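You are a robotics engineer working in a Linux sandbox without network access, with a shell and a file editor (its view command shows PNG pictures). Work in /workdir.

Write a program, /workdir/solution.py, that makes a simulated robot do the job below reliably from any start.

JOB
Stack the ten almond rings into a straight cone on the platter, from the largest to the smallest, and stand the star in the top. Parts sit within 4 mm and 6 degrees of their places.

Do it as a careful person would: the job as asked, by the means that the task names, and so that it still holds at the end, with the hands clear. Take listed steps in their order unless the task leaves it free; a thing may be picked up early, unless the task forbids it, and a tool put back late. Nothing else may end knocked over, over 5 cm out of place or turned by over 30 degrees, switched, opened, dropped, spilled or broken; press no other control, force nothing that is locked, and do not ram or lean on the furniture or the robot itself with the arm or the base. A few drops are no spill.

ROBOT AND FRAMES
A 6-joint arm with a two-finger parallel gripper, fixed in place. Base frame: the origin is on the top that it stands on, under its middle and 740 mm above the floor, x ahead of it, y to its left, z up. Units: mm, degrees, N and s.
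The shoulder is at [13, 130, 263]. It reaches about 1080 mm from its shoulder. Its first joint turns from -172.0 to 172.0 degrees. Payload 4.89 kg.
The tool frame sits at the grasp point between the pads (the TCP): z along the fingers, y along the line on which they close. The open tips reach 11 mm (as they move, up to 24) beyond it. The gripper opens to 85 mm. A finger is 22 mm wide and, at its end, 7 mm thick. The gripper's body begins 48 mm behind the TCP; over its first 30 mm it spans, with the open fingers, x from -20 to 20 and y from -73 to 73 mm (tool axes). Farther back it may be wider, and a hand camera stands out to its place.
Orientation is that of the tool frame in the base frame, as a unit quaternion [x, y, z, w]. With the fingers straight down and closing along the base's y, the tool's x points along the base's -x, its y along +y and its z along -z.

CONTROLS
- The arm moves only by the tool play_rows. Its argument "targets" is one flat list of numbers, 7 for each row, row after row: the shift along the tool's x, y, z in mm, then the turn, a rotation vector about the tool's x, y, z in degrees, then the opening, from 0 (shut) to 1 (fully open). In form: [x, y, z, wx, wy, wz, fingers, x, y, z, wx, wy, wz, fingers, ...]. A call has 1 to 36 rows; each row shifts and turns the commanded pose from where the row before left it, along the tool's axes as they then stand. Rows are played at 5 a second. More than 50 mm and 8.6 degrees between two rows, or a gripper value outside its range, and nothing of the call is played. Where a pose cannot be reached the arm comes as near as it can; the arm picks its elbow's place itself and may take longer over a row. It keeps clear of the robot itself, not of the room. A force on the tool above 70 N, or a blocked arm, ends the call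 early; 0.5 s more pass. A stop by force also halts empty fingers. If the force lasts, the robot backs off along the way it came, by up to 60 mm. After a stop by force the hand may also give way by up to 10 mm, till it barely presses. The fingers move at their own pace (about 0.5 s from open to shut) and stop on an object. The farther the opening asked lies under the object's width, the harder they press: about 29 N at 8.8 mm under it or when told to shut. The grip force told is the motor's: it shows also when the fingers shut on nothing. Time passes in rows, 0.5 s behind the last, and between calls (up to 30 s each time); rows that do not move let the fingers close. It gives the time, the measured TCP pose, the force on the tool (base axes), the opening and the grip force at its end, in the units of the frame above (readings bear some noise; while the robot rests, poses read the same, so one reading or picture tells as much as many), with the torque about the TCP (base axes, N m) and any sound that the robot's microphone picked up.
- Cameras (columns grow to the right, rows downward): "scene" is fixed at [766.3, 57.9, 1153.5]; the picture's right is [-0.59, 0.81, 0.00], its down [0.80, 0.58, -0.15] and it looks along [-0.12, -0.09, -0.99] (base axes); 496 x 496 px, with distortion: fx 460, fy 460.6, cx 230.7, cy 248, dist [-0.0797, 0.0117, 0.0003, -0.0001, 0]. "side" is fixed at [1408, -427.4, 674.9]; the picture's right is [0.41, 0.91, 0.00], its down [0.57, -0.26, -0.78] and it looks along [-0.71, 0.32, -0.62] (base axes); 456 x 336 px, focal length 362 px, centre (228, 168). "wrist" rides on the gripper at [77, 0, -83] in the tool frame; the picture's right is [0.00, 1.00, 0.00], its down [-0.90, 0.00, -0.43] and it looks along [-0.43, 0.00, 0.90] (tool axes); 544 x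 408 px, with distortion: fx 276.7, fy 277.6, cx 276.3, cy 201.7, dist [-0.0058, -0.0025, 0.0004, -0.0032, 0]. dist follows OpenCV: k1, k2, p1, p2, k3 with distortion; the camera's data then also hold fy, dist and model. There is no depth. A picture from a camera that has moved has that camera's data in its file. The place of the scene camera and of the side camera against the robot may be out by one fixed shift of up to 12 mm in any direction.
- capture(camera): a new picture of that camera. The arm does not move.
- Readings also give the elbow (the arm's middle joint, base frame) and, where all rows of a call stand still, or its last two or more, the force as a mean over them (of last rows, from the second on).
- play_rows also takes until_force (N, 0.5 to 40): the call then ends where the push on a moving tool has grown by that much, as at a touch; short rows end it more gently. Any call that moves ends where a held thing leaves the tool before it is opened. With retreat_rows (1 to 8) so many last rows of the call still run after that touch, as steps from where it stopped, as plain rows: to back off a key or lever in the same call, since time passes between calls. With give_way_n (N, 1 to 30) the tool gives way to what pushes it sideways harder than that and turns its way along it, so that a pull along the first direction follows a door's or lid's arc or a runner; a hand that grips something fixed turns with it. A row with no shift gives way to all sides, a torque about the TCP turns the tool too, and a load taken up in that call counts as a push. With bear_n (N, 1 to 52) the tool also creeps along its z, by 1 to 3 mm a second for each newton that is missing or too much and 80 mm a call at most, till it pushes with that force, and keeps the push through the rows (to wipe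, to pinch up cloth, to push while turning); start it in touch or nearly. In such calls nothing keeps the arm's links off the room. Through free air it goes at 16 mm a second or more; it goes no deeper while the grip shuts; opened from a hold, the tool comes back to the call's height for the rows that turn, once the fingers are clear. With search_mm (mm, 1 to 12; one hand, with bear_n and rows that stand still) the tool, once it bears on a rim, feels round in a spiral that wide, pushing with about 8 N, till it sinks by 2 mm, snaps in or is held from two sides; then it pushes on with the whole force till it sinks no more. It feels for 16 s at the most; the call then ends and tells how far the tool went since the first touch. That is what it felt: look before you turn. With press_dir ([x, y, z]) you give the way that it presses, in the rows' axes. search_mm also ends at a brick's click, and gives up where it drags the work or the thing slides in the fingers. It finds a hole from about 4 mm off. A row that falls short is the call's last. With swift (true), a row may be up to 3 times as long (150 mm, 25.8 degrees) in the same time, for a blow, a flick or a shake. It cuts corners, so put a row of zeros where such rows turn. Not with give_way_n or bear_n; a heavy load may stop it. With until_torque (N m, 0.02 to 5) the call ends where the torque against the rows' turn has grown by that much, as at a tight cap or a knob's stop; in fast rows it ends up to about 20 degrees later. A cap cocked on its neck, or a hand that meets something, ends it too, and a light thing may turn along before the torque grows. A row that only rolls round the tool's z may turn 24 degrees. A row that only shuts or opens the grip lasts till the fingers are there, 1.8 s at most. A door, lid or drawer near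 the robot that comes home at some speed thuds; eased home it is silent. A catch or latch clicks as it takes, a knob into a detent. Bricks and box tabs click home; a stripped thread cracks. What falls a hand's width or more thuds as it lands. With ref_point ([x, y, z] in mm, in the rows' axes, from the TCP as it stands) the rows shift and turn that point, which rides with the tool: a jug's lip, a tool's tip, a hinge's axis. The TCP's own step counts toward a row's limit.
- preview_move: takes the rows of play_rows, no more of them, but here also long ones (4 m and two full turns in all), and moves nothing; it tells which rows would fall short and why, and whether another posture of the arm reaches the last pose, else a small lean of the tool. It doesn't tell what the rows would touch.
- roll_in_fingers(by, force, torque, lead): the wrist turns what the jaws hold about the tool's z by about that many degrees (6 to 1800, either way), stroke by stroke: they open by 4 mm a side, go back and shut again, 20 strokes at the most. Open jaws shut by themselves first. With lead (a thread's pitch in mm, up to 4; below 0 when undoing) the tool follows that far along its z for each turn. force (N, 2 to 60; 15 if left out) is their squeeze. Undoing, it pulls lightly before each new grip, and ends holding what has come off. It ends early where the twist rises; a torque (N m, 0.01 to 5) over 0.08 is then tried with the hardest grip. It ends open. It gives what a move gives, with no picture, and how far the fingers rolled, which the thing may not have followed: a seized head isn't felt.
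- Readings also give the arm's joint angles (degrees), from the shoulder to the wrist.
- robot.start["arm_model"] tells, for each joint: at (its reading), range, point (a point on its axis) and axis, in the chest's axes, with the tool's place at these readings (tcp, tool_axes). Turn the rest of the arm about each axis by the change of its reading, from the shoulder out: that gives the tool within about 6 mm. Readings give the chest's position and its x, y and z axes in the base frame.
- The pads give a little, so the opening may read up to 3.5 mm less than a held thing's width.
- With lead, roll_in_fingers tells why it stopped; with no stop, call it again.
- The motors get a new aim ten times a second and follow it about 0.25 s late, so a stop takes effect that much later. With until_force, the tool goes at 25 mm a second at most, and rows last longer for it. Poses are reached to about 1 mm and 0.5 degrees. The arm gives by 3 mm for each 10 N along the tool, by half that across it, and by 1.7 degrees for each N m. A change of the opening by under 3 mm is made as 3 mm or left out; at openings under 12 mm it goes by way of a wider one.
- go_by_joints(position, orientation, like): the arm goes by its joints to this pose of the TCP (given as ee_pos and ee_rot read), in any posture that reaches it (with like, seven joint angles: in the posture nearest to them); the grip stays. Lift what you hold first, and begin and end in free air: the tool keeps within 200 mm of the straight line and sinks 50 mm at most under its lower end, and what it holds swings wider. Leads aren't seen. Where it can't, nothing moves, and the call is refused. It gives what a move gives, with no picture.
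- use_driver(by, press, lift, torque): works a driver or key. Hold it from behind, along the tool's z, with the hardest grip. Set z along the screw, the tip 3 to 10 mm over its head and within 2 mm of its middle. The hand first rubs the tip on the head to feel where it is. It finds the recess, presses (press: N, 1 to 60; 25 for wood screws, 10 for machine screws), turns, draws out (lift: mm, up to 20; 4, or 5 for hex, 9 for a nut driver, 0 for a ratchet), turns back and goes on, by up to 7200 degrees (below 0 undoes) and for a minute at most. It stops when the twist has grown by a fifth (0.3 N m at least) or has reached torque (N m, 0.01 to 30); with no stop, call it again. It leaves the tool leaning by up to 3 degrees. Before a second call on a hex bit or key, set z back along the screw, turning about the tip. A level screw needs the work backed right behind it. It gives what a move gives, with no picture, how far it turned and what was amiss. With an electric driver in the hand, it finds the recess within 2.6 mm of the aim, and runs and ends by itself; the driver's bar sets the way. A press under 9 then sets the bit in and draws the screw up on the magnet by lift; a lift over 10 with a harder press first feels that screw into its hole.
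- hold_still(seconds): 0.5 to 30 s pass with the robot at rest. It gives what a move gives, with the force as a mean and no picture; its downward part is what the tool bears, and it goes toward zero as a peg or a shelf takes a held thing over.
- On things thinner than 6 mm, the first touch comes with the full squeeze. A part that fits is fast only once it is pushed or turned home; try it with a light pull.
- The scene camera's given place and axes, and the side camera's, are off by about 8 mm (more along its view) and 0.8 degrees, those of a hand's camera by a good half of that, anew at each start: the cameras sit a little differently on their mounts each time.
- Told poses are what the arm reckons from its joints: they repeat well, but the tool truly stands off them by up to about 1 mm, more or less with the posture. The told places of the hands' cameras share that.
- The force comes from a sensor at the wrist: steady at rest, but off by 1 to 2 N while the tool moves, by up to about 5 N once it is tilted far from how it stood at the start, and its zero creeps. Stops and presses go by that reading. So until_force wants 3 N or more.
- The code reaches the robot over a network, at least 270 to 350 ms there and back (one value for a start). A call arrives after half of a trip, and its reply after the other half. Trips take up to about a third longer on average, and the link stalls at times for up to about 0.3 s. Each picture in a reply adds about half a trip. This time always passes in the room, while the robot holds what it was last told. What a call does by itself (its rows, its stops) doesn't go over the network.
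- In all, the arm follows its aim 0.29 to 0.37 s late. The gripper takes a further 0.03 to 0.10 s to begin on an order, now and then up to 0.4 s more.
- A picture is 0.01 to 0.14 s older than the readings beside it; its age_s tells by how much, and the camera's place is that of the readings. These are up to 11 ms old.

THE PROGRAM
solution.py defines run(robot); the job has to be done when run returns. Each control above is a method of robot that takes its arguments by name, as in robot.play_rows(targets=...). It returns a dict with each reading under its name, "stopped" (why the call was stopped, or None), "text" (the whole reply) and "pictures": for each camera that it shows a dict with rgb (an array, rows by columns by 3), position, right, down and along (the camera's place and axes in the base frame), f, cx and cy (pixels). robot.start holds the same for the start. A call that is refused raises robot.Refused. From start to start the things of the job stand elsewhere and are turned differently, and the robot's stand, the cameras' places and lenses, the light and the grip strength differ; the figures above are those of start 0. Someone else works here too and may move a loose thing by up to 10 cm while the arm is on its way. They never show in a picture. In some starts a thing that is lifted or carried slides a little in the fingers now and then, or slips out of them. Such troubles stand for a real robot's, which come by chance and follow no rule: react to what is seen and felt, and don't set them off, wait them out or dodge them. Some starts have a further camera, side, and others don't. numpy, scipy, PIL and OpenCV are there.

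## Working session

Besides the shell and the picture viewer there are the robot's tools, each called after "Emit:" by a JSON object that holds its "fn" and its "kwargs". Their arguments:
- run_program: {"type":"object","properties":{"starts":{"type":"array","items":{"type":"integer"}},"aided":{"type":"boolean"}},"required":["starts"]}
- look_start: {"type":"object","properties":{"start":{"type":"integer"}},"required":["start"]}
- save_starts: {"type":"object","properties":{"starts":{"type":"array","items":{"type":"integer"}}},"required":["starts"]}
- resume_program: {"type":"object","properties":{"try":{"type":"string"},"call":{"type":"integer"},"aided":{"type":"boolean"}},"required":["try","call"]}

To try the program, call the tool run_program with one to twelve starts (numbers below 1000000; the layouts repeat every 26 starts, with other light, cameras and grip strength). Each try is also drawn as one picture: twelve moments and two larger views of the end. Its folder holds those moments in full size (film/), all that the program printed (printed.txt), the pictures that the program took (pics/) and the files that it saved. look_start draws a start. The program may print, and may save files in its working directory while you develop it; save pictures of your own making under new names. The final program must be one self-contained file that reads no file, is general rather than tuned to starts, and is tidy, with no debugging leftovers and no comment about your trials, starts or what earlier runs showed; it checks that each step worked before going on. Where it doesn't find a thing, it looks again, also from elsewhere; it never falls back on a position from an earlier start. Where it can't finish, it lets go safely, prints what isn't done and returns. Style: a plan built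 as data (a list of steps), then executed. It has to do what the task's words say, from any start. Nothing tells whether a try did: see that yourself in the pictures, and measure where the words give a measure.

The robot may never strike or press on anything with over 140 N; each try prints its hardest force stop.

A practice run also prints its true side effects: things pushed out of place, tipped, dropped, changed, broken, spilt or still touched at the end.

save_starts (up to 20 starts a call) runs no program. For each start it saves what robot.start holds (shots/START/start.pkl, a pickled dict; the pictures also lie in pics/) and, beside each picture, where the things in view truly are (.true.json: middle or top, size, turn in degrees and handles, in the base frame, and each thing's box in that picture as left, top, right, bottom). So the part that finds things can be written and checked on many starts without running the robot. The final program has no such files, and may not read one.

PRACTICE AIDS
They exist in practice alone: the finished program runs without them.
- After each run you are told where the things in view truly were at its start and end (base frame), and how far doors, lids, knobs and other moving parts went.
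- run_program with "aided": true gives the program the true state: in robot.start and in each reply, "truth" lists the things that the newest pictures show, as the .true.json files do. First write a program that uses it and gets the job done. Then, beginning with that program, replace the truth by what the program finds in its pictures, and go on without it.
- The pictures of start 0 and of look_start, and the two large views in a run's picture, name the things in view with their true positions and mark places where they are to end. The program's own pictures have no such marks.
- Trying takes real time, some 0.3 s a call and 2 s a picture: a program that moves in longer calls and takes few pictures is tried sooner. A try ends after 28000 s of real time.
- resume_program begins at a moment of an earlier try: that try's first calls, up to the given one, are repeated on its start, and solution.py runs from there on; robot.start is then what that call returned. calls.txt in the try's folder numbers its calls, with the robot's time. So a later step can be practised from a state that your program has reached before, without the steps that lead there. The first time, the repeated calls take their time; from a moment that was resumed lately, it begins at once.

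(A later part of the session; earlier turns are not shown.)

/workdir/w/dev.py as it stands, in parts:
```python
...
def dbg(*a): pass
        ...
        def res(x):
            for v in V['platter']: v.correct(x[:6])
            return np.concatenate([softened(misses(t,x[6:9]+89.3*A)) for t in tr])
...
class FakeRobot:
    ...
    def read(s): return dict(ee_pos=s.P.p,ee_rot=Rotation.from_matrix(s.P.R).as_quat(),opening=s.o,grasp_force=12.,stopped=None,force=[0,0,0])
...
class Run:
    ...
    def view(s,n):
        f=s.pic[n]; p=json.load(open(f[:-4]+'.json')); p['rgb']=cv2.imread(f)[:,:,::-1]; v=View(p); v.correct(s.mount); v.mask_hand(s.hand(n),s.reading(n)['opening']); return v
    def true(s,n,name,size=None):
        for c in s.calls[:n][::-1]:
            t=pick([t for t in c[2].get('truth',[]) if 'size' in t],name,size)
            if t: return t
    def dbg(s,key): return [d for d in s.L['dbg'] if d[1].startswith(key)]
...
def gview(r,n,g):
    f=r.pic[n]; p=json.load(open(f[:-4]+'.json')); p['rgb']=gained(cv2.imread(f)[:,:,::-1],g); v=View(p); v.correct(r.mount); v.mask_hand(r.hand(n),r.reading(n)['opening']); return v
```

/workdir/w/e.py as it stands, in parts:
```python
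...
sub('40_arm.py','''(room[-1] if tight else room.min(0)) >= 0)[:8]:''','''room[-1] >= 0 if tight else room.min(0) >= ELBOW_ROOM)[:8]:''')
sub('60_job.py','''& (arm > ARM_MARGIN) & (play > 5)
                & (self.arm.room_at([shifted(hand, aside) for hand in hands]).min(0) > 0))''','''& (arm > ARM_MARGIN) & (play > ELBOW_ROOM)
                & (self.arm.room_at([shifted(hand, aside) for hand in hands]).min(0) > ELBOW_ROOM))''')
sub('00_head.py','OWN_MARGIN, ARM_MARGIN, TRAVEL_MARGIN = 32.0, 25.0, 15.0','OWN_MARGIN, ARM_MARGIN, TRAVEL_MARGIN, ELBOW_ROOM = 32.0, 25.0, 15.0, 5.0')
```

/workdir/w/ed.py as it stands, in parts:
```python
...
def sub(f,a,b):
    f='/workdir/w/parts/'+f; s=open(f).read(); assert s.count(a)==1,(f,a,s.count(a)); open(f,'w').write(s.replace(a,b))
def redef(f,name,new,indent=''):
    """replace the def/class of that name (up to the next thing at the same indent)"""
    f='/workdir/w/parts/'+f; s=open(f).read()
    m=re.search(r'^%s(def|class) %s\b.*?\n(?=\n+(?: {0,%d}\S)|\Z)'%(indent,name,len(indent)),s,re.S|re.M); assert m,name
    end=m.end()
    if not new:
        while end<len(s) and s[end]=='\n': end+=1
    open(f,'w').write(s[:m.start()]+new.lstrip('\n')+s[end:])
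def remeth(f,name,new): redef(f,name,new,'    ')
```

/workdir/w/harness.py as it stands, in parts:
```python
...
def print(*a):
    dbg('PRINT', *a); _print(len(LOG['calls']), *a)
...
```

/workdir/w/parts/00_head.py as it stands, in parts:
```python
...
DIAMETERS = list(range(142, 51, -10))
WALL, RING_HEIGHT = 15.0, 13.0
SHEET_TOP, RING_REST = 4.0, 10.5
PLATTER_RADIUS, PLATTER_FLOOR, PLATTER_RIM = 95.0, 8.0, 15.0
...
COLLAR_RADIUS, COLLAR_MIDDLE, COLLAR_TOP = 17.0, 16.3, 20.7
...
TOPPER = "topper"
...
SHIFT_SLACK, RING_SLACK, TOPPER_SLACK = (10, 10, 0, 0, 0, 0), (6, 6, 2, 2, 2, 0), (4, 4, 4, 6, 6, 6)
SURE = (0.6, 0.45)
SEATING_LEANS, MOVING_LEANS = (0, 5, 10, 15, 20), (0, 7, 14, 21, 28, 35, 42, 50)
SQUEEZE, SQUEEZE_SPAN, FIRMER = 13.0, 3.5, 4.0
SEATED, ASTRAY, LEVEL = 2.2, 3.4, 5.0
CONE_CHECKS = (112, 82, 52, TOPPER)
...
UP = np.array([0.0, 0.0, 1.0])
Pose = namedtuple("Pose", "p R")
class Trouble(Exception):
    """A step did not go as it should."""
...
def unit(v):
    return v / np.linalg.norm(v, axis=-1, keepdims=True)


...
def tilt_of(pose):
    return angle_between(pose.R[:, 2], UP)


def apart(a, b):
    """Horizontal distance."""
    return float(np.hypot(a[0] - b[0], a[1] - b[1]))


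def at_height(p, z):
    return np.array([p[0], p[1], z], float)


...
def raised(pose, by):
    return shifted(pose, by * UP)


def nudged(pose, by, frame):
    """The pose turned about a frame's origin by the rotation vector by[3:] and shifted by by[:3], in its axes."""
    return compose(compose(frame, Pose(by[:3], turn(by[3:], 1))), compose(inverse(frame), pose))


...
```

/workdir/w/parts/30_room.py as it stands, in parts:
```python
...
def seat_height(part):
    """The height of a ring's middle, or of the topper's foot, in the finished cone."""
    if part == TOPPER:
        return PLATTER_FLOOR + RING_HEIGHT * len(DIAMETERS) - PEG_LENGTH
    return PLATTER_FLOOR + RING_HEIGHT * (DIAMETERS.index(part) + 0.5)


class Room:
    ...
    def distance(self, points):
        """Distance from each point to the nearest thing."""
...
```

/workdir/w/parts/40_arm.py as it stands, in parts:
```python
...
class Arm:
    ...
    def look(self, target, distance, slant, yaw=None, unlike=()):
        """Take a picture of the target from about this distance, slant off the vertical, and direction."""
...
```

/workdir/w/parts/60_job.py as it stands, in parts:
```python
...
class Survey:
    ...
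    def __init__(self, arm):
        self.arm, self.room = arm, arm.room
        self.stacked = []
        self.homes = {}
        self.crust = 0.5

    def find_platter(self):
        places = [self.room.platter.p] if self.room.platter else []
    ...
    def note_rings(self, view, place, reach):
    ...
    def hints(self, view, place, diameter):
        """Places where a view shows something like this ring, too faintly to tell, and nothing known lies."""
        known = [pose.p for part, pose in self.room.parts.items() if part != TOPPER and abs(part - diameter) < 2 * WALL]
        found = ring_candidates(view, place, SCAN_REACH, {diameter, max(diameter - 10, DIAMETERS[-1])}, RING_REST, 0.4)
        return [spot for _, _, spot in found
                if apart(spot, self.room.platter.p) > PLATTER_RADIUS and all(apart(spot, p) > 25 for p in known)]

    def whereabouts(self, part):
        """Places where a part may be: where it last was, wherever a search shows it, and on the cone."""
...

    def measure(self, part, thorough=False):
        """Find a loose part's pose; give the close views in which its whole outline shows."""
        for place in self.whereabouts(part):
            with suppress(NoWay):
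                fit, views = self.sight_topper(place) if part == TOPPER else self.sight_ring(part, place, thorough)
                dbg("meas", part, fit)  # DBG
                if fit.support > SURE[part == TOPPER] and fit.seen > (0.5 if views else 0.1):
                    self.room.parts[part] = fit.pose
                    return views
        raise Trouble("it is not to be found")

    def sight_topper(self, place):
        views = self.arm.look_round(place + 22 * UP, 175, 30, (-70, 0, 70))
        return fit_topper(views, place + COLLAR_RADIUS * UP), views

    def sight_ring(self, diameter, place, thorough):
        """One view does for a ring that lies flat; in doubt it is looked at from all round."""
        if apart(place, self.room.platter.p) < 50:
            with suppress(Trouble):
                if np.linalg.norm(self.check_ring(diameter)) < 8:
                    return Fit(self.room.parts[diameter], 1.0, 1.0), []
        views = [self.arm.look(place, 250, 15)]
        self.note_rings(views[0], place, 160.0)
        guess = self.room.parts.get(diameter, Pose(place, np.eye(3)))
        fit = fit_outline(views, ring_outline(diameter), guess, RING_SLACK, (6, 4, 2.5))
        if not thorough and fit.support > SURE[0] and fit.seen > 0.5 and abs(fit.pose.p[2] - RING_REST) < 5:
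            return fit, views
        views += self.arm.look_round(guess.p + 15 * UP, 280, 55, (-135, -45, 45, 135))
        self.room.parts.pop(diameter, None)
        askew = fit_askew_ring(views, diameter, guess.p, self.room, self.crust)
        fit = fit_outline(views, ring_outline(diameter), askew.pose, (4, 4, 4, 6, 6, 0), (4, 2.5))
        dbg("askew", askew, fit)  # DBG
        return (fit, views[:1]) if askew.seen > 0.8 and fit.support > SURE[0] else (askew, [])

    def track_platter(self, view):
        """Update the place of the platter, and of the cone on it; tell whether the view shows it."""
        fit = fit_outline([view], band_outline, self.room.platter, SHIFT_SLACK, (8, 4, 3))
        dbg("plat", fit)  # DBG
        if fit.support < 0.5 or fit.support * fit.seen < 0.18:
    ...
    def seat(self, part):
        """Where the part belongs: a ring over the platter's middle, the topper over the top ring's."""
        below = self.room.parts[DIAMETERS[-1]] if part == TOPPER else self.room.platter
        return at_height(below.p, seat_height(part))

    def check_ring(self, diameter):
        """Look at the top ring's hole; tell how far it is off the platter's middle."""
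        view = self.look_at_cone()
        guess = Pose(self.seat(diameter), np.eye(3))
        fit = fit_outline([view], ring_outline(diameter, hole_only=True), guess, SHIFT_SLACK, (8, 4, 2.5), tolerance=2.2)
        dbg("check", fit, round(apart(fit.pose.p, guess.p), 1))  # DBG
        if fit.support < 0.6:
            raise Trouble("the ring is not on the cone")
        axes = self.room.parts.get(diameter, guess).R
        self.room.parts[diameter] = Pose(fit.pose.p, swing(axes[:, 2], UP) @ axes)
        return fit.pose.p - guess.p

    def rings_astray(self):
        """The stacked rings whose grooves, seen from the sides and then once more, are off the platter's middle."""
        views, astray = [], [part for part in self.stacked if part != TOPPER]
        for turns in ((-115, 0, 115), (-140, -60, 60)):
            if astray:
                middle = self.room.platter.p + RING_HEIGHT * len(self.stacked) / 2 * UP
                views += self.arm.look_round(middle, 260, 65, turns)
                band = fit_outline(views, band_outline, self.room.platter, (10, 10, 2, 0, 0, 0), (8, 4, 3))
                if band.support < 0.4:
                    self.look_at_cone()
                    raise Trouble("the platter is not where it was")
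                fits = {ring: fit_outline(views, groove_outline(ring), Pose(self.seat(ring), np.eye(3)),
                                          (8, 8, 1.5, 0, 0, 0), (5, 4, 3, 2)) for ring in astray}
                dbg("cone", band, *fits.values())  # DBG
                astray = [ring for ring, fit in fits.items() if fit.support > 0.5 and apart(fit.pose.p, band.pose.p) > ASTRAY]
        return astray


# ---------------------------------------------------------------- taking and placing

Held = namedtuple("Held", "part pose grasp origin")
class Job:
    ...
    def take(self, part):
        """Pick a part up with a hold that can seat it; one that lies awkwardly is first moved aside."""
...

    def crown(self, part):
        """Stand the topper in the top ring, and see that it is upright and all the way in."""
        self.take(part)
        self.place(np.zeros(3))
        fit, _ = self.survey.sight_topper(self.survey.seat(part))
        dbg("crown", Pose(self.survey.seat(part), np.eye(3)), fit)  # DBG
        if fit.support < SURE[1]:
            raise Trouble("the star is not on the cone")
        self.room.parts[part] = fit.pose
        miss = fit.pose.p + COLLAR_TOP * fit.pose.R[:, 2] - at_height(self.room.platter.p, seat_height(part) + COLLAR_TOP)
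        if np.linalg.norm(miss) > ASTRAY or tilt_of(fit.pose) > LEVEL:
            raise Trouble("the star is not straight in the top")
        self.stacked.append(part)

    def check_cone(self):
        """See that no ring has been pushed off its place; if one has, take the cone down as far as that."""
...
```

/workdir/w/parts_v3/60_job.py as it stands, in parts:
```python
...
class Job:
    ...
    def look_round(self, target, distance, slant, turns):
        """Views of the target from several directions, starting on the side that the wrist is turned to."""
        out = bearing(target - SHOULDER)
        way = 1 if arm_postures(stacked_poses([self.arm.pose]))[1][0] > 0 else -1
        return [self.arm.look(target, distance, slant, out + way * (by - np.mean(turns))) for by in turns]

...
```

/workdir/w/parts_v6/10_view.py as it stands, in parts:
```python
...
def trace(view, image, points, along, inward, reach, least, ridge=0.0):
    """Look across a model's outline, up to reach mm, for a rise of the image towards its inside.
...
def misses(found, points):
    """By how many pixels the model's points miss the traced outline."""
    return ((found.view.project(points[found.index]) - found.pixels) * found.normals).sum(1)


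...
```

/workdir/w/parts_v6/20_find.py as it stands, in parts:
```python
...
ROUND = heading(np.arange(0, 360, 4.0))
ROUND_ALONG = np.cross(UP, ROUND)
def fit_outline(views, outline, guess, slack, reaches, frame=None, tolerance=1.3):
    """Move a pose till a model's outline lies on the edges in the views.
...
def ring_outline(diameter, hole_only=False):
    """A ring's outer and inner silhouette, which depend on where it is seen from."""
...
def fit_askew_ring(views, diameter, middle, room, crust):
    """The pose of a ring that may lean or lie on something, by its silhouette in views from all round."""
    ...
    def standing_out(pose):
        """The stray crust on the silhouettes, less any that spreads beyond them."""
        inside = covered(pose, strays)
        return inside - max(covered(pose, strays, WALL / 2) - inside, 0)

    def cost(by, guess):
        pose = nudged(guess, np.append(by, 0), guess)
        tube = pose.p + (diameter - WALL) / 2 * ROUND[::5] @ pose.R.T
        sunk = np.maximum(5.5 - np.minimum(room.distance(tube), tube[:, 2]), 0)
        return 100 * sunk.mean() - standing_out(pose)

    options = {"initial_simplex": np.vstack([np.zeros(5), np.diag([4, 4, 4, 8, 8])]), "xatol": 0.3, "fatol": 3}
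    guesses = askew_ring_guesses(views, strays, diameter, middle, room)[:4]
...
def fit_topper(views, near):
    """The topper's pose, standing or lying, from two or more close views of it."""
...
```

View /workdir/w/v.png

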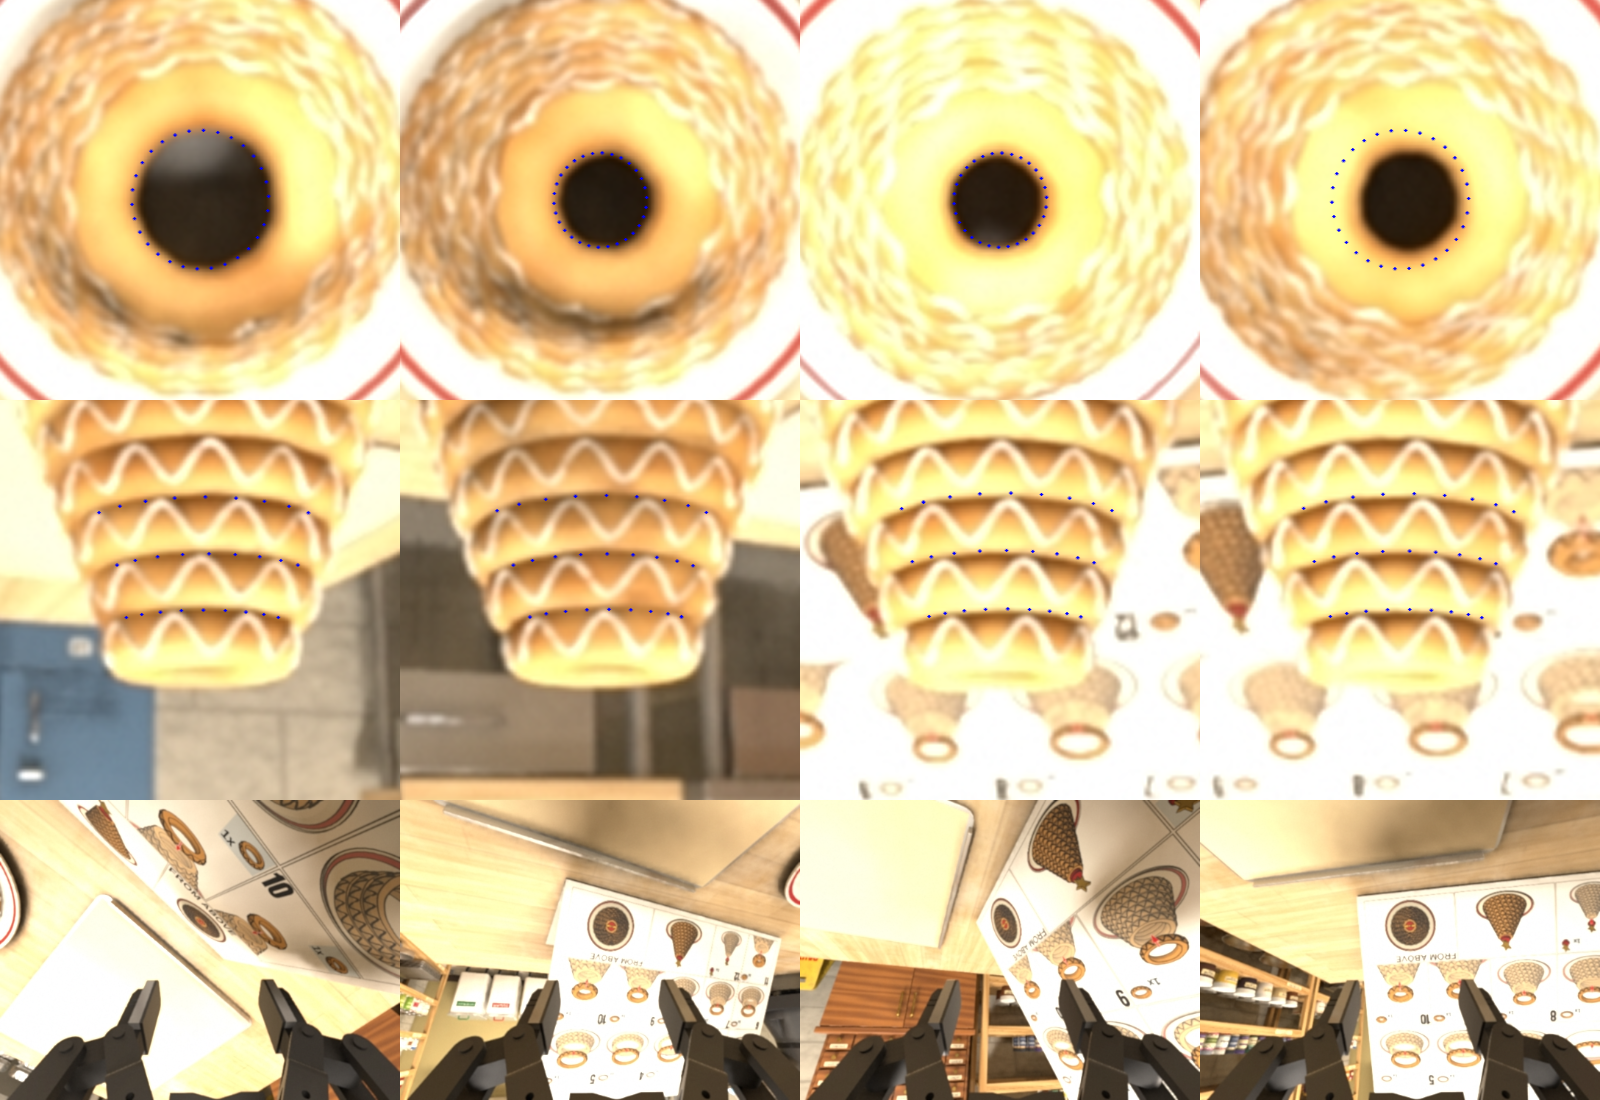

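```bash
cd /workdir/w && cat > t77.py <<'E'
exec(open('/workdir/w/dev.py').read())
from multiprocessing import Pool
def hole(D,kind):
    o=ring_outline(D,True)
    def f(v,pose):
        g=list(o(v,pose)[0])
        if kind=='lin': g[0]=(v.rgb[...,0]-v.rgb[...,2])/np.float32(np.percentile(v.rgb[...,0],80))
        return [tuple(g)]
    return f
def one(d):
    r=Run(d); res=[]
    for n,s,P in r.dbg('check'):
        pose=Pose(*P[1]); D=DIAMETERS[int(round((pose.p[2]-14.5)/13))]
        t=r.true(n,'alm',D)
        if n not in r.pic or not t or np.linalg.norm(np.array(t['centre'])-pose.p)>5: continue
        pl=np.array(r.true(n,'red')['centre']); plf=[Pose(*q[2][1]) for q in r.dbg('plat') if q[0]==n][-1]
        for g in ((1,) if d.endswith('90') else (1,2.5)):
            v=gview(r,n,g); row=[]
            for kind in ('crust','lin'):
                o=hole(D,kind); G=Pose(at_height(plf.p,pose.p[2]),np.eye(3))
                f=fit_outline([v],o,G,SHIFT_SLACK,(8,4,2.5),tolerance=2.2)
                im,pts,al,inw,le,ri=o(v,f.pose)[0]; tr=trace(v,im,f.pose.p+pts,al,inw,3,le); e=misses(tr,f.pose.p+pts)
                wrong=fit_outline([v],hole(D-10,kind),raised(G,13),SHIFT_SLACK,(8,4,2.5),tolerance=2.2).support if D>52 else 0
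                row+=[f.support,np.median(e),apart(f.pose.p-plf.p,np.array(t['centre'])-pl),wrong]
            res.append([int(d.split('start')[1]),g+(2 if d.endswith('90') else 0),D]+row)
    return res
ds=sorted(glob.glob('/workdir/runs/02[2369]_*'))
with Pool(2) as p: R=np.array(sum(p.map(one,ds),[]))
for g in (1,2.5,3):
  for Ds in ((142,132,122),(112,102,92),(82,72),(62,52)):
    X=R[(R[:,1]==g)&np.isin(R[:,2],Ds)]
    print(g,Ds,len(X),*['| sup min %.2f bias %.1f..%.1f err mean %.2f max %.1f wrong %.2f'%(X[:,k].min(),X[:,k+1].min(),X[:,k+1].max(),X[:,k+2].mean(),X[:,k+2].max(),X[:,k+3].max()) for k in (3,7)])
E
time python3 t77.py
```

```text
1 (142, 132, 122) 60 | sup min 1.00 bias -0.6..0.2 err mean 0.53 max 1.0 wrong 0.52 | sup min 1.00 bias -1.0..-0.2 err mean 0.51 max 1.4 wrong 0.48
1 (112, 102, 92) 59 | sup min 0.98 bias -0.1..0.6 err mean 0.72 max 1.6 wrong 0.52 | sup min 1.00 bias -0.7..-0.1 err mean 0.54 max 1.2 wrong 0.43
1 (82, 72) 42 | sup min 1.00 bias -0.1..0.6 err mean 0.84 max 1.5 wrong 0.44 | sup min 1.00 bias -0.6..-0.3 err mean 0.54 max 1.0 wrong 0.39
1 (62, 52) 34 | sup min 0.82 bias -0.1..1.5 err mean 0.69 max 1.7 wrong 0.41 | sup min 1.00 bias -0.7..-0.2 err mean 0.58 max 1.3 wrong 0.38
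2.5 (142, 132, 122) 60 | sup min 1.00 bias -0.5..0.5 err mean 0.55 max 1.0 wrong 0.70 | sup min 1.00 bias -0.8..0.4 err mean 0.56 max 1.2 wrong 0.76
2.5 (112, 102, 92) 59 | sup min 0.97 bias -0.1..0.7 err mean 0.72 max 1.7 wrong 0.60 | sup min 1.00 bias -0.5..0.3 err mean 0.56 max 1.3 wrong 0.64
2.5 (82, 72) 42 | sup min 0.99 bias -0.1..0.7 err mean 0.88 max 1.6 wrong 0.56 | sup min 1.00 bias -0.6..0.1 err mean 0.53 max 1.0 wrong 0.50
2.5 (62, 52) 34 | sup min 0.61 bias -0.0..1.8 err mean 0.75 max 2.0 wrong 0.67 | sup min 1.00 bias -0.7..-0.0 err mean 0.58 max 1.3 wrong 0.49
3 (142, 132, 122) 11 | sup min 1.00 bias -0.3..0.3 err mean 0.60 max 1.1 wrong 0.72 | sup min 1.00 bias -0.2..0.3 err mean 0.51 max 1.0 wrong 0.90
3 (112, 102, 92) 11 | sup min 1.00 bias 0.3..0.8 err mean 0.92 max 1.3 wrong 0.51 | sup min 1.00 bias -0.2..0.4 err mean 0.65 max 1.0 wrong 0.52
3 (82, 72) 5 | sup min 0.69 bias 0.6..0.8 err mean 1.47 max 2.3 wrong 0.44 | sup min 1.00 bias -0.2..0.6 err mean 0.85 max 1.0 wrong 0.49
3 (62, 52) 8 | sup min 0.58 bias 0.7..1.9 err mean 1.44 max 2.0 wrong 0.44 | sup min 1.00 bias -0.3..0.4 err mean 0.82 max 1.3 wrong 0.38
real	0m12.811s
user	0m24.036s
sys	0m0.431s
```

```bash
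cd /workdir/w && sed -i 's/tolerance=2.2/tolerance=1.3/g' t77.py && python3 t77.py | cut -d'|' -f1,3
```

```text
1 (142, 132, 122) 60 | sup min 0.62 bias -1.0..-0.2 err mean 0.51 max 1.4 wrong 0.36
1 (112, 102, 92) 59 | sup min 1.00 bias -0.7..-0.1 err mean 0.54 max 1.2 wrong 0.33
1 (82, 72) 42 | sup min 0.99 bias -0.6..-0.3 err mean 0.54 max 1.0 wrong 0.33
1 (62, 52) 34 | sup min 1.00 bias -0.7..-0.2 err mean 0.58 max 1.3 wrong 0.32
2.5 (142, 132, 122) 60 | sup min 0.72 bias -0.8..0.4 err mean 0.56 max 1.2 wrong 0.57
2.5 (112, 102, 92) 59 | sup min 1.00 bias -0.5..0.3 err mean 0.56 max 1.3 wrong 0.47
2.5 (82, 72) 42 | sup min 1.00 bias -0.6..0.1 err mean 0.53 max 1.0 wrong 0.39
2.5 (62, 52) 34 | sup min 1.00 bias -0.7..-0.0 err mean 0.58 max 1.3 wrong 0.39
3 (142, 132, 122) 11 | sup min 1.00 bias -0.2..0.3 err mean 0.51 max 1.0 wrong 0.69
3 (112, 102, 92) 11 | sup min 1.00 bias -0.2..0.4 err mean 0.65 max 1.0 wrong 0.40
3 (82, 72) 5 | sup min 0.72 bias -0.2..0.6 err mean 0.85 max 1.0 wrong 0.39
3 (62, 52) 8 | sup min 1.00 bias -0.3..0.4 err mean 0.82 max 1.3 wrong 0.32
```

```bash
cd /workdir/w && python3 - <<'E'
exec(open('ed.py').read())
redef('20_find.py','ring_outline','''
def ring_outline(diameter):
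    """A ring's inner and outer silhouette, which depend on where it is seen from."""
    tube = (diameter - WALL) / 2 * ROUND - 1.3 * UP

    def outline(view, pose):
        sight = pose.R.T @ (view.pose.p - pose.p) - tube
        out = unit(sight[:, 2:] * ROUND - (sight * ROUND).sum(1)[:, None] * UP) * np.sign(sight[:, 2:])
        return [(view.crust, tube - 8.0 * out, ROUND_ALONG, out, 0.075, 0),
                (view.crust, tube + (6.9 + 2.6 * out[:, 2:] ** 2) * out, ROUND_ALONG, -out, 0.075, 0)]
    return outline


def hole_outline(diameter):
    """The top ring's hole, against the white platter or the cone's dark inside."""
    def outline(view, pose):
        red, _, blue = np.moveaxis(view.rgb, -1, 0)
        return [((red - blue) / np.float32(np.percentile(red, 80)), *ring_outline(diameter)(view, pose)[0][1:])]
    return outline
''')
sub('60_job.py','fit = fit_outline([view], ring_outline(diameter, hole_only=True), guess, SHIFT_SLACK, (8, 4, 2.5), tolerance=2.2)',
 'fit = fit_outline([view], hole_outline(diameter), guess, SHIFT_SLACK, (8, 4, 2.5), tolerance=1.9)')
sub('60_job.py','''                astray = [ring for ring, fit in fits.items() if fit.support > 0.5 and apart(fit.pose.p, band.pose.p) > ASTRAY]
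        return astray
''','''                astray = [ring for ring, fit in fits.items()
                          if fit.support > 0.5 and apart(fit.pose.p, band.pose.p) > self.leeway[ring]]
        for ring in astray:
            self.leeway[ring] += GROOVE_DOUBT
        return astray
''')
sub('60_job.py','''        """The stacked rings whose grooves, seen from the sides and then once more, are off the platter's middle."""
''','''        """The stacked rings whose grooves, seen from the sides and then once more, are off the platter's middle.

        A groove tells less exactly than a hole, so the shortest one, and that of a ring set anew, has more leeway.
        """
''')
sub('60_job.py','''        self.crust = 0.5
''','''        self.crust = 0.5
        self.leeway = {ring: ASTRAY + GROOVE_DOUBT * (ring == DIAMETERS[-1]) for ring in DIAMETERS}
''')
sub('00_head.py','SEATED, ASTRAY, LEVEL = 2.2, 3.4, 5.0','SEATED, ASTRAY, GROOVE_DOUBT, LEVEL = 2.2, 3.4, 1.2, 5.0')
sub('60_job.py','''        return [spot for _, _, spot in found
                if apart(spot, self.room.platter.p) > PLATTER_RADIUS and all(apart(spot, p) > 25 for p in known)]
''','''        return [spot for _, _, spot in found
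                if apart(spot, self.room.platter.p) > PLATTER_RADIUS and all(apart(spot, p) > 25 for p in known)
                and self.room.distance(np.linspace(view.pose.p, spot, 80)[:-5]).min() > 4]
''')
sub('20_find.py','''    def cost(by, guess):
        pose = nudged(guess, np.append(by, 0), guess)
        tube = pose.p + (diameter - WALL) / 2 * ROUND[::5] @ pose.R.T
        sunk = np.maximum(5.5 - np.minimum(room.distance(tube), tube[:, 2]), 0)
        return 100 * sunk.mean() - standing_out(pose)
''','''    def cost(by, guess):
        """A ring neither sinks into things nor floats above them."""
        pose = nudged(guess, np.append(by, 0), guess)
        tube = pose.p + (diameter - WALL) / 2 * ROUND[::5] @ pose.R.T
        gaps = np.minimum(room.distance(tube), tube[:, 2])
        return 100 * (np.maximum(5.5 - gaps, 0).mean() + max(gaps.min() - 28, 0)) - standing_out(pose)
''')
E
grep -n "hole_only" parts/* *.py | head; cat ana2.py | head -40; ls *.py | tr '\n' ' '
```

```text
exec(open('/workdir/w/ana.py').read().split('def moves')[0])
def partof(r,n):
    m=[x for x in r.dbg('meas') if x[0]<=n][-1][1].split()[1]; return m if m=='topper' else int(m)
def tr(r,n,p): return r.true(n,'star') if p=='topper' else r.true(n,'alm',p)
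def sup(s): return s.split(' s')[-1].split()[0]
def inhand(r):
    out=[]
    for d in r.dbg('inhand'):
        p=partof(r,d[0]); t=tr(r,d[0],p); E=Pose(*d[2][1]); F=Pose(*d[2][2]); c=lambda P:P.p+33*P.R[:,2]*(p=='topper')
        e,f=t['centre']-c(E),t['centre']-c(F); g=[x for x in r.dbg('grasp') if x[0]<d[0]][-1][1].split()
        out.append('%s%s%s e%.0f f%.0f t%d/%.0f s%s'%(str(p)[:3],'w' if g[-1]=='15.0' else 'a',g[-2],np.linalg.norm(e),np.linalg.norm(f),t['tilt'],tilt_of(F),sup(d[1])[1:]))
    return out
def cones(r):
    for d in r.dbg('cone'):
        band=d[2][1][0]; pl=np.array(r.true(d[0],'red')['centre']); ss=re.findall(r' s(\d\.\d\d)',d[1])
        es=[((P[0]-band)-(np.array(r.true(d[0],'alm',D)['centre'])-pl))[:2] for D,P in zip(DIAMETERS,d[2][2:])]
        print('   cone',d[0],'band s'+ss[0],'min s'+min(ss[1:]),'err',' '.join('%.1f'%np.linalg.norm(e) for e in es),'maxoff %.1f'%max(apart(P[0],band) for P in d[2][2:]))
import re
if __name__=='__main__':
  for d in sorted(sum([glob.glob('/workdir/runs/%s_start*'%a) for a in sys.argv[2:]],[])):
    r=Run(d); print(d[-12:])
    if 'i' in sys.argv[1]: print('  ',' | '.join(inhand(r)))
    if 'c' in sys.argv[1]: 
        r.dbg0=r.dbg; L=r.dbg('cone'); L=[x for k,x in enumerate(L) if k==0 or len(x[2])>len(L[k-1][2]) or k==len(L)-1]; r.dbg=lambda k:L if k=='cone' else r.dbg0(k); cones(r)
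    if 'k' in sys.argv[1]: print('   miss',' '.join(x[1].split()[-1] for x in r.dbg('check')),'| hover',' '.join(x[1].split(' s')[1][1:4] for x in r.dbg('hover')),'| plat',min(x[1].split(' s')[1] for x in r.dbg('plat')))
    if 's' in sys.argv[1]:
        for x in r.dbg('crown'): t=r.true(x[0],'star'); F=Pose(*x[2][2]); print('   ',x[1],'true',t['centre'],t['tilt'],'fit',F.p+33*F.R[:,2],[y[1].split()[1] for y in r.dbg('down')][-1])
ana.py ana2.py base.py dev.py dprev.py e.py ed.py ex1.py ex2.py ex3.py ex4.py ex5.py ex6.py ex7.py ex8.py ex9.py harness.py kin.py ksim.py mkres.py mont.py probe.py probe2.py res.py sab.py sab2.py sh.py st.py t1.py t10.py t11.py t12.py t13.py t14.py t15.py t16.py t17.py t18.py t19.py t2.py t20.py t21.py t22.py t23.py t24.py t25.py t26.py t27.py t28.py t29.py t3.py t30.py t31.py t32.py t4.py t40.py t41.py t42.py t43.py t44.py t45.py t46.py t47.py t48.py t49.py t5.py t50.py t51.py t52.py t53.py t54.py t55.py t56.py t57.py t58.py t59.py t6.py t60.py t61.py t62.py t63.py t64.py t65.py t66.py t67.py t68.py t69.py t7.py t70.py t71.py t72.py t73.py t74.py t75.py t76.py t77.py t8.py t9.py 
```

```bash
cd /workdir/w && grep -l fit_askew_ring t*.py; cat st.py; cat $(grep -l fit_askew_ring t*.py | tail -1)
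```

```text
t28.py
t30.py
t63.py
exec(open('/workdir/w/ana.py').read().split('def moves')[0])
def job_at(r,n):
    S=series(r); st={}
    for k,s in S.items():
        ns=[m for m in s if m<=n] or [min(s)]; st[k]=s[max(ns)]
    rb=FakeRobot(); rb.P=r.hand(n); rb.o=r.reading(n)['opening']; rb.start=rb.read(); job=Job(rb); room=job.room
    L=st[('lea',0)]; room.floor=32.; room.platter=r.platter; room.card=Pose(at_height(L['centre'],0),turn(UP,L['yaw'])); job.arm.mount=r.mount; room.table=true_table(r.platter.p,L['yaw'])
    for D in DIAMETERS:
        c=np.array(st[('alm',D)]['centre'])+0.5*UP; room.parts[D]=Pose(c,np.eye(3))
        job.survey.homes[D]=np.array(S[('alm',D)][min(S[('alm',D)])]['centre'])
        if apart(c,room.platter.p)<8 and abs(c[2]-seat_height(D))<2: job.stacked.append(D)
    room.parts[TOPPER]=true_topper(st[('sta',0)])
    return job
exec(open('st.py').read())
for d in sys.argv[1:]:
    r=exact_mount(Run('/workdir/runs/'+d)); last=None
    for x in r.dbg('askew')[:6]:
        n=x[0]; D=int([m for m in r.dbg('meas') if m[0]>=n][0][1].split()[1]); job=job_at(r,n); room=job.room; true=room.parts.pop(D); t=r.true(n,'alm',D)
        ns=[]; k=n
        while k in r.pic and len(ns)<5: ns.insert(0,k); k-=2
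        vs=[r.view(k) for k in ns]; sv=job.survey; keep=dict(room.parts); sv.note_rings(r.view(r.dbg('meas')[0][0]),Pose(*r.dbg('meas')[0][2][2]).p,160) if not job.stacked else None
        j2=job_at(r,30); j2.survey.note_rings(r.view(r.dbg('meas')[0][0]),Pose(*r.dbg('meas')[0][2][2]).p,160); room.parts=keep
        v=vs[-1]; ax=v.hand.R@turn([0,1,0],-SIGHT_SLANT)@UP; mid=at_height(v.told.p-ax*(v.told.p[2]-25)/ax[2],RING_REST)
        t0=time.time(); a=fit_askew_ring(vs,D,mid,room,j2.survey.crust); f=fit_outline(vs,ring_outline(D),a.pose,(4,4,4,6,6,0),(4,2.5))
        print(d,n,D,len(ns),'true',t['centre'],t['tilt'],'askew',a.pose.p.round(),'t%.0f s%.2f v%.2f'%(tilt_of(a.pose),a.support,a.seen),'edge %.2f'%f.support,'%.1fs'%(time.time()-t0))
```

```bash
cd /workdir/w && sed -i 's/\[:6\]:/[:9]:/' t63.py && (python3 t63.py 029_start90 023_start78 023_start80 > a1.txt 2>&1 & python3 t63.py 023_start81 023_start85 024_start100 024_start101 024_start104 024_start98 026_start90 > a2.txt 2>&1; wait); cat a1.txt a2.txt | cut -c1-160
```

```text
029_start90 91 122 5 true [827.0, 35.0, 10.0] 0 askew [827.  37.   5.] t1 s0.92 v0.93 edge 0.80 1.7s
029_start90 138 112 5 true [431.0, -181.0, 10.0] 0 askew [ 430. -180.    6.] t2 s0.99 v0.94 edge 0.83 2.1s
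029_start90 250 72 5 true [412.0, -431.0, 10.0] 5 askew [279. 178.  23.] t90 s0.62 v0.57 edge 0.14 1.9s
029_start90 260 72 5 true [412.0, -431.0, 10.0] 5 askew [1037.  328.   36.] t40 s0.42 v0.95 edge 0.08 2.6s
029_start90 365 52 5 true [335.0, -228.0, 10.0] 0 askew [ 336. -228.    7.] t7 s0.95 v0.98 edge 0.67 2.8s
029_start90 407 52 5 true [600.0, -4.0, 131.0] 0 askew [494. -27.  28.] t40 s0.49 v0.80 edge 0.16 2.1s
029_start90 419 52 5 true [600.0, -4.0, 131.0] 0 askew [288. 164.  22.] t73 s0.57 v0.64 edge 0.12 1.9s
029_start90 435 52 5 true [600.0, -4.0, 131.0] 0 askew [298. 159.  44.] t63 s0.33 v0.65 edge 0.06 2.3s
029_start90 447 52 5 true [600.0, -4.0, 131.0] 0 askew [1136.  180.   12.] t6 s0.35 v0.92 edge 0.23 2.3s
023_start78 67 132 5 true [257.0, 80.0, 10.0] 0 askew [257.  80.  10.] t0 s0.90 v0.94 edge 0.90 1.8s
023_start78 101 132 5 true [422.0, -30.0, 23.0] 1 askew [422. -30.  23.] t1 s0.91 v0.73 edge 0.77 2.3s
023_start78 183 112 5 true [580.0, -197.0, 36.0] 33 askew [ 580. -196.   36.] t33 s0.88 v0.61 edge 0.50 2.4s
023_start78 303 82 5 true [456.0, 7.0, 10.0] 0 askew [457.   7.  10.] t1 s0.85 v0.88 edge 0.87 1.7s
023_start78 356 72 5 true [970.0, -298.0, 10.0] 5 askew [ 971. -298.   10.] t6 s0.92 v0.95 edge 0.80 1.2s
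023_start78 398 72 5 true [970.0, -298.0, 10.0] 5 askew [ 971. -298.   10.] t6 s0.90 v0.96 edge 0.82 1.2s
023_start78 440 72 5 true [971.0, -299.0, 10.0] 5 askew [ 972. -299.   10.] t6 s0.91 v0.95 edge 0.81 1.3s
023_start78 467 72 5 true [973.0, -301.0, 10.0] 5 askew [ 974. -301.    9.] t6 s0.93 v0.95 edge 0.81 1.3s
023_start78 511 72 5 true [972.0, -299.0, 10.0] 5 askew [ 972. -299.   10.] t6 s0.92 v0.95 edge 0.83 1.3s
023_start80 168 92 5 true [735.0, -30.0, 10.0] 0 askew [735. -30.  10.] t0 s0.92 v0.96 edge 0.92 1.8s
023_start80 250 72 5 true [648.0, -29.0, 18.0] 13 askew [647. -28.  18.] t15 s0.89 v0.80 edge 0.68 2.1s
023_start80 344 52 5 true [437.0, 87.0, 10.0] 0 askew [437.  87.  10.] t1 s0.85 v0.79 edge 0.67 1.6s
023_start81 74 132 5 true [312.0, 165.0, 23.0] 0 askew [312. 164.  23.] t1 s0.95 v0.67 edge 0.82 2.0s
023_start81 131 122 5 true [495.0, 132.0, 16.0] 6 askew [496. 132.  16.] t6 s0.92 v0.93 edge 0.86 1.8s
023_start81 223 102 5 true [394.0, 152.0, 10.0] 0 askew [394. 152.  10.] t1 s0.89 v0.93 edge 0.90 1.8s
023_start81 274 92 5 true [728.0, -47.0, 10.0] 0 askew [728. -47.  11.] t1 s0.87 v0.93 edge 0.89 1.5s
023_start85 126 112 5 true [572.0, -113.0, 32.0] 25 askew [ 573. -113.   32.] t25 s0.93 v0.74 edge 0.69 2.0s
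023_start85 181 112 5 true [622.0, -169.0, 10.0] 0 askew [ 622. -169.   10.] t0 s0.88 v0.93 edge 0.90 1.6s
023_start85 317 72 5 true [809.0, -129.0, 10.0] 0 askew [ 810. -130.   11.] t1 s0.86 v0.93 edge 0.89 1.7s
024_start100 136 112 5 true [553.0, -190.0, 10.0] 0 askew [ 553. -190.   10.] t1 s0.87 v0.93 edge 0.87 1.7s
024_start100 197 102 5 true [341.0, 39.0, 10.0] 0 askew [341.  39.  10.] t1 s0.84 v0.80 edge 0.87 1.6s
024_start100 290 72 5 true [894.0, -225.0, 10.0] 0 askew [ 894. -225.   11.] t1 s0.86 v0.93 edge 0.82 1.5s
024_start100 328 72 5 true [494.0, -58.0, 105.0] 0 askew [493. -58. 104.] t2 s0.90 v0.27 edge 0.51 1.9s
024_start100 408 52 5 true [201.0, 173.0, 10.0] 0 askew [200. 173.  10.] t3 s0.79 v0.91 edge 0.73 1.4s
024_start101 179 112 5 true [649.0, -161.0, 10.0] 0 askew [ 649. -161.   11.] t1 s0.86 v0.90 edge 0.89 1.8s
024_start104 82 132 5 true [750.0, -393.0, 10.0] 0 askew [ 750. -392.   10.] t1 s0.91 v0.90 edge 0.86 1.8s
024_start104 118 132 5 true [749.0, -391.0, 10.0] 0 askew [ 749. -390.   10.] t1 s0.92 v0.91 edge 0.86 1.8s
024_start104 179 122 5 true [529.0, -118.0, 40.0] 0 askew [ 530. -118.   41.] t0 s0.95 v0.43 edge 0.67 2.0s
024_start104 278 102 5 true [404.0, -50.0, 10.0] 0 askew [404. -50.  10.] t0 s0.88 v0.94 edge 0.89 1.9s
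024_start104 381 72 5 true [803.0, -236.0, 10.0] 0 askew [ 804. -236.   10.] t1 s0.87 v0.93 edge 0.89 1.6s
024_start98 154 112 5 true [503.0, -61.0, 53.0] 0 askew [503. -62.  52.] t1 s0.94 v0.35 edge 0.62 2.2s
024_start98 249 92 5 true [681.0, -121.0, 10.0] 0 askew [ 681. -121.   10.] t0 s0.90 v0.96 edge 0.90 1.7s
024_start98 337 72 5 true [734.0, -158.0, 10.0] 0 askew [ 735. -159.   10.] t0 s0.89 v0.95 edge 0.91 1.6s
024_start98 400 62 5 true [609.0, -172.0, 10.0] 0 askew [ 609. -173.   10.] t1 s0.87 v0.95 edge 0.86 1.6s
026_start90 211 72 5 true [412.0, -431.0, 10.0] 5 askew [473.   4.  38.] t73 s0.47 v0.92 edge 0.09 2.2s
026_start90 243 72 5 true [412.0, -431.0, 10.0] 5 askew [472.   5.  31.] t75 s0.49 v0.88 edge 0.10 1.9s
026_start90 269 72 5 true [412.0, -431.0, 10.0] 5 askew [ 414. -428.   10.] t9 s0.76 v0.91 edge 0.66 1.5s
```

```bash
cd /workdir/w && python3 - <<'E'
exec(open('ed.py').read())
remeth('60_job.py','measure','''
    def measure(self, part, thorough=False):
        """Find a loose part's pose; give the close views in which its whole outline shows."""
        for place in self.whereabouts(part):
            with suppress(NoWay):
                pose, views = self.sight_topper(place) if part == TOPPER else self.sight_ring(part, place, thorough)
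                dbg("meas", part, pose)  # DBG
                if pose:
                    self.room.parts[part] = pose
                    return views
        raise Trouble("it is not to be found")
''')
remeth('60_job.py','sight_topper','''
    def sight_topper(self, place):
        """The topper's pose, or None if it is not near this place, and the views taken."""
        views = self.arm.look_round(place + 22 * UP, 175, 30, (-70, 0, 70))
        fit = fit_topper(views, place + COLLAR_RADIUS * UP)
        dbg("star", fit)  # DBG
        return fit.pose if fit.support > 0.45 and fit.seen > 0.5 else None, views
''')
remeth('60_job.py','sight_ring','''
    def sight_ring(self, diameter, place, thorough):
        """The same for a ring.  One view does if it lies flat; in doubt it is looked at from all round."""
        if apart(place, self.room.platter.p) < 50:
            with suppress(Trouble):
                if np.linalg.norm(self.check_ring(diameter)) < 8:
                    return self.room.parts[diameter], []
        views = [self.arm.look(place, 250, 15)]
        self.note_rings(views[0], place, 160.0)
        guess = self.room.parts.get(diameter, Pose(place, np.eye(3)))
        fit = fit_outline(views, ring_outline(diameter), guess, RING_SLACK, (6, 4, 2.5))
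        dbg("flatring", fit)  # DBG
        if not thorough and fit.support > 0.6 and fit.seen > 0.5 and abs(fit.pose.p[2] - RING_REST) < 5:
            return fit.pose, views
        views += self.arm.look_round(guess.p + 15 * UP, 280, 55, (-135, -45, 45, 135))
        self.room.parts.pop(diameter, None)
        askew = fit_askew_ring(views, diameter, guess.p, self.room, self.crust)
        fit = fit_outline(views, ring_outline(diameter), askew.pose, (4, 4, 4, 6, 6, 0), (4, 2.5))
        dbg("askew", askew, fit)  # DBG
        if askew.seen > 0.8 and fit.support > 0.6:
            return fit.pose, views[:1]
        return askew.pose if askew.support > 0.66 and askew.seen > 0.1 else None, []
''')
remeth('60_job.py','crown','''
    def crown(self, part):
        """Stand the topper in the top ring, and see that it is upright and all the way in."""
        self.take(part)
        self.place(np.zeros(3))
        pose, _ = self.survey.sight_topper(self.survey.seat(part))
        dbg("crown", Pose(self.survey.seat(part), np.eye(3)), pose)  # DBG
        if not pose:
            raise Trouble("the star is not on the cone")
        self.room.parts[part] = pose
        collar = at_height(self.room.platter.p, seat_height(part) + COLLAR_TOP)
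        if np.linalg.norm(pose.p + COLLAR_TOP * pose.R[:, 2] - collar) > ASTRAY or tilt_of(pose) > LEVEL:
            raise Trouble("the star is not straight in the top")
        self.stacked.append(part)
''')
sub('00_head.py','SURE = (0.6, 0.45)\n','')
E
grep -n SURE parts/*; ./build.sh
```

```text
1677 solution.py
```

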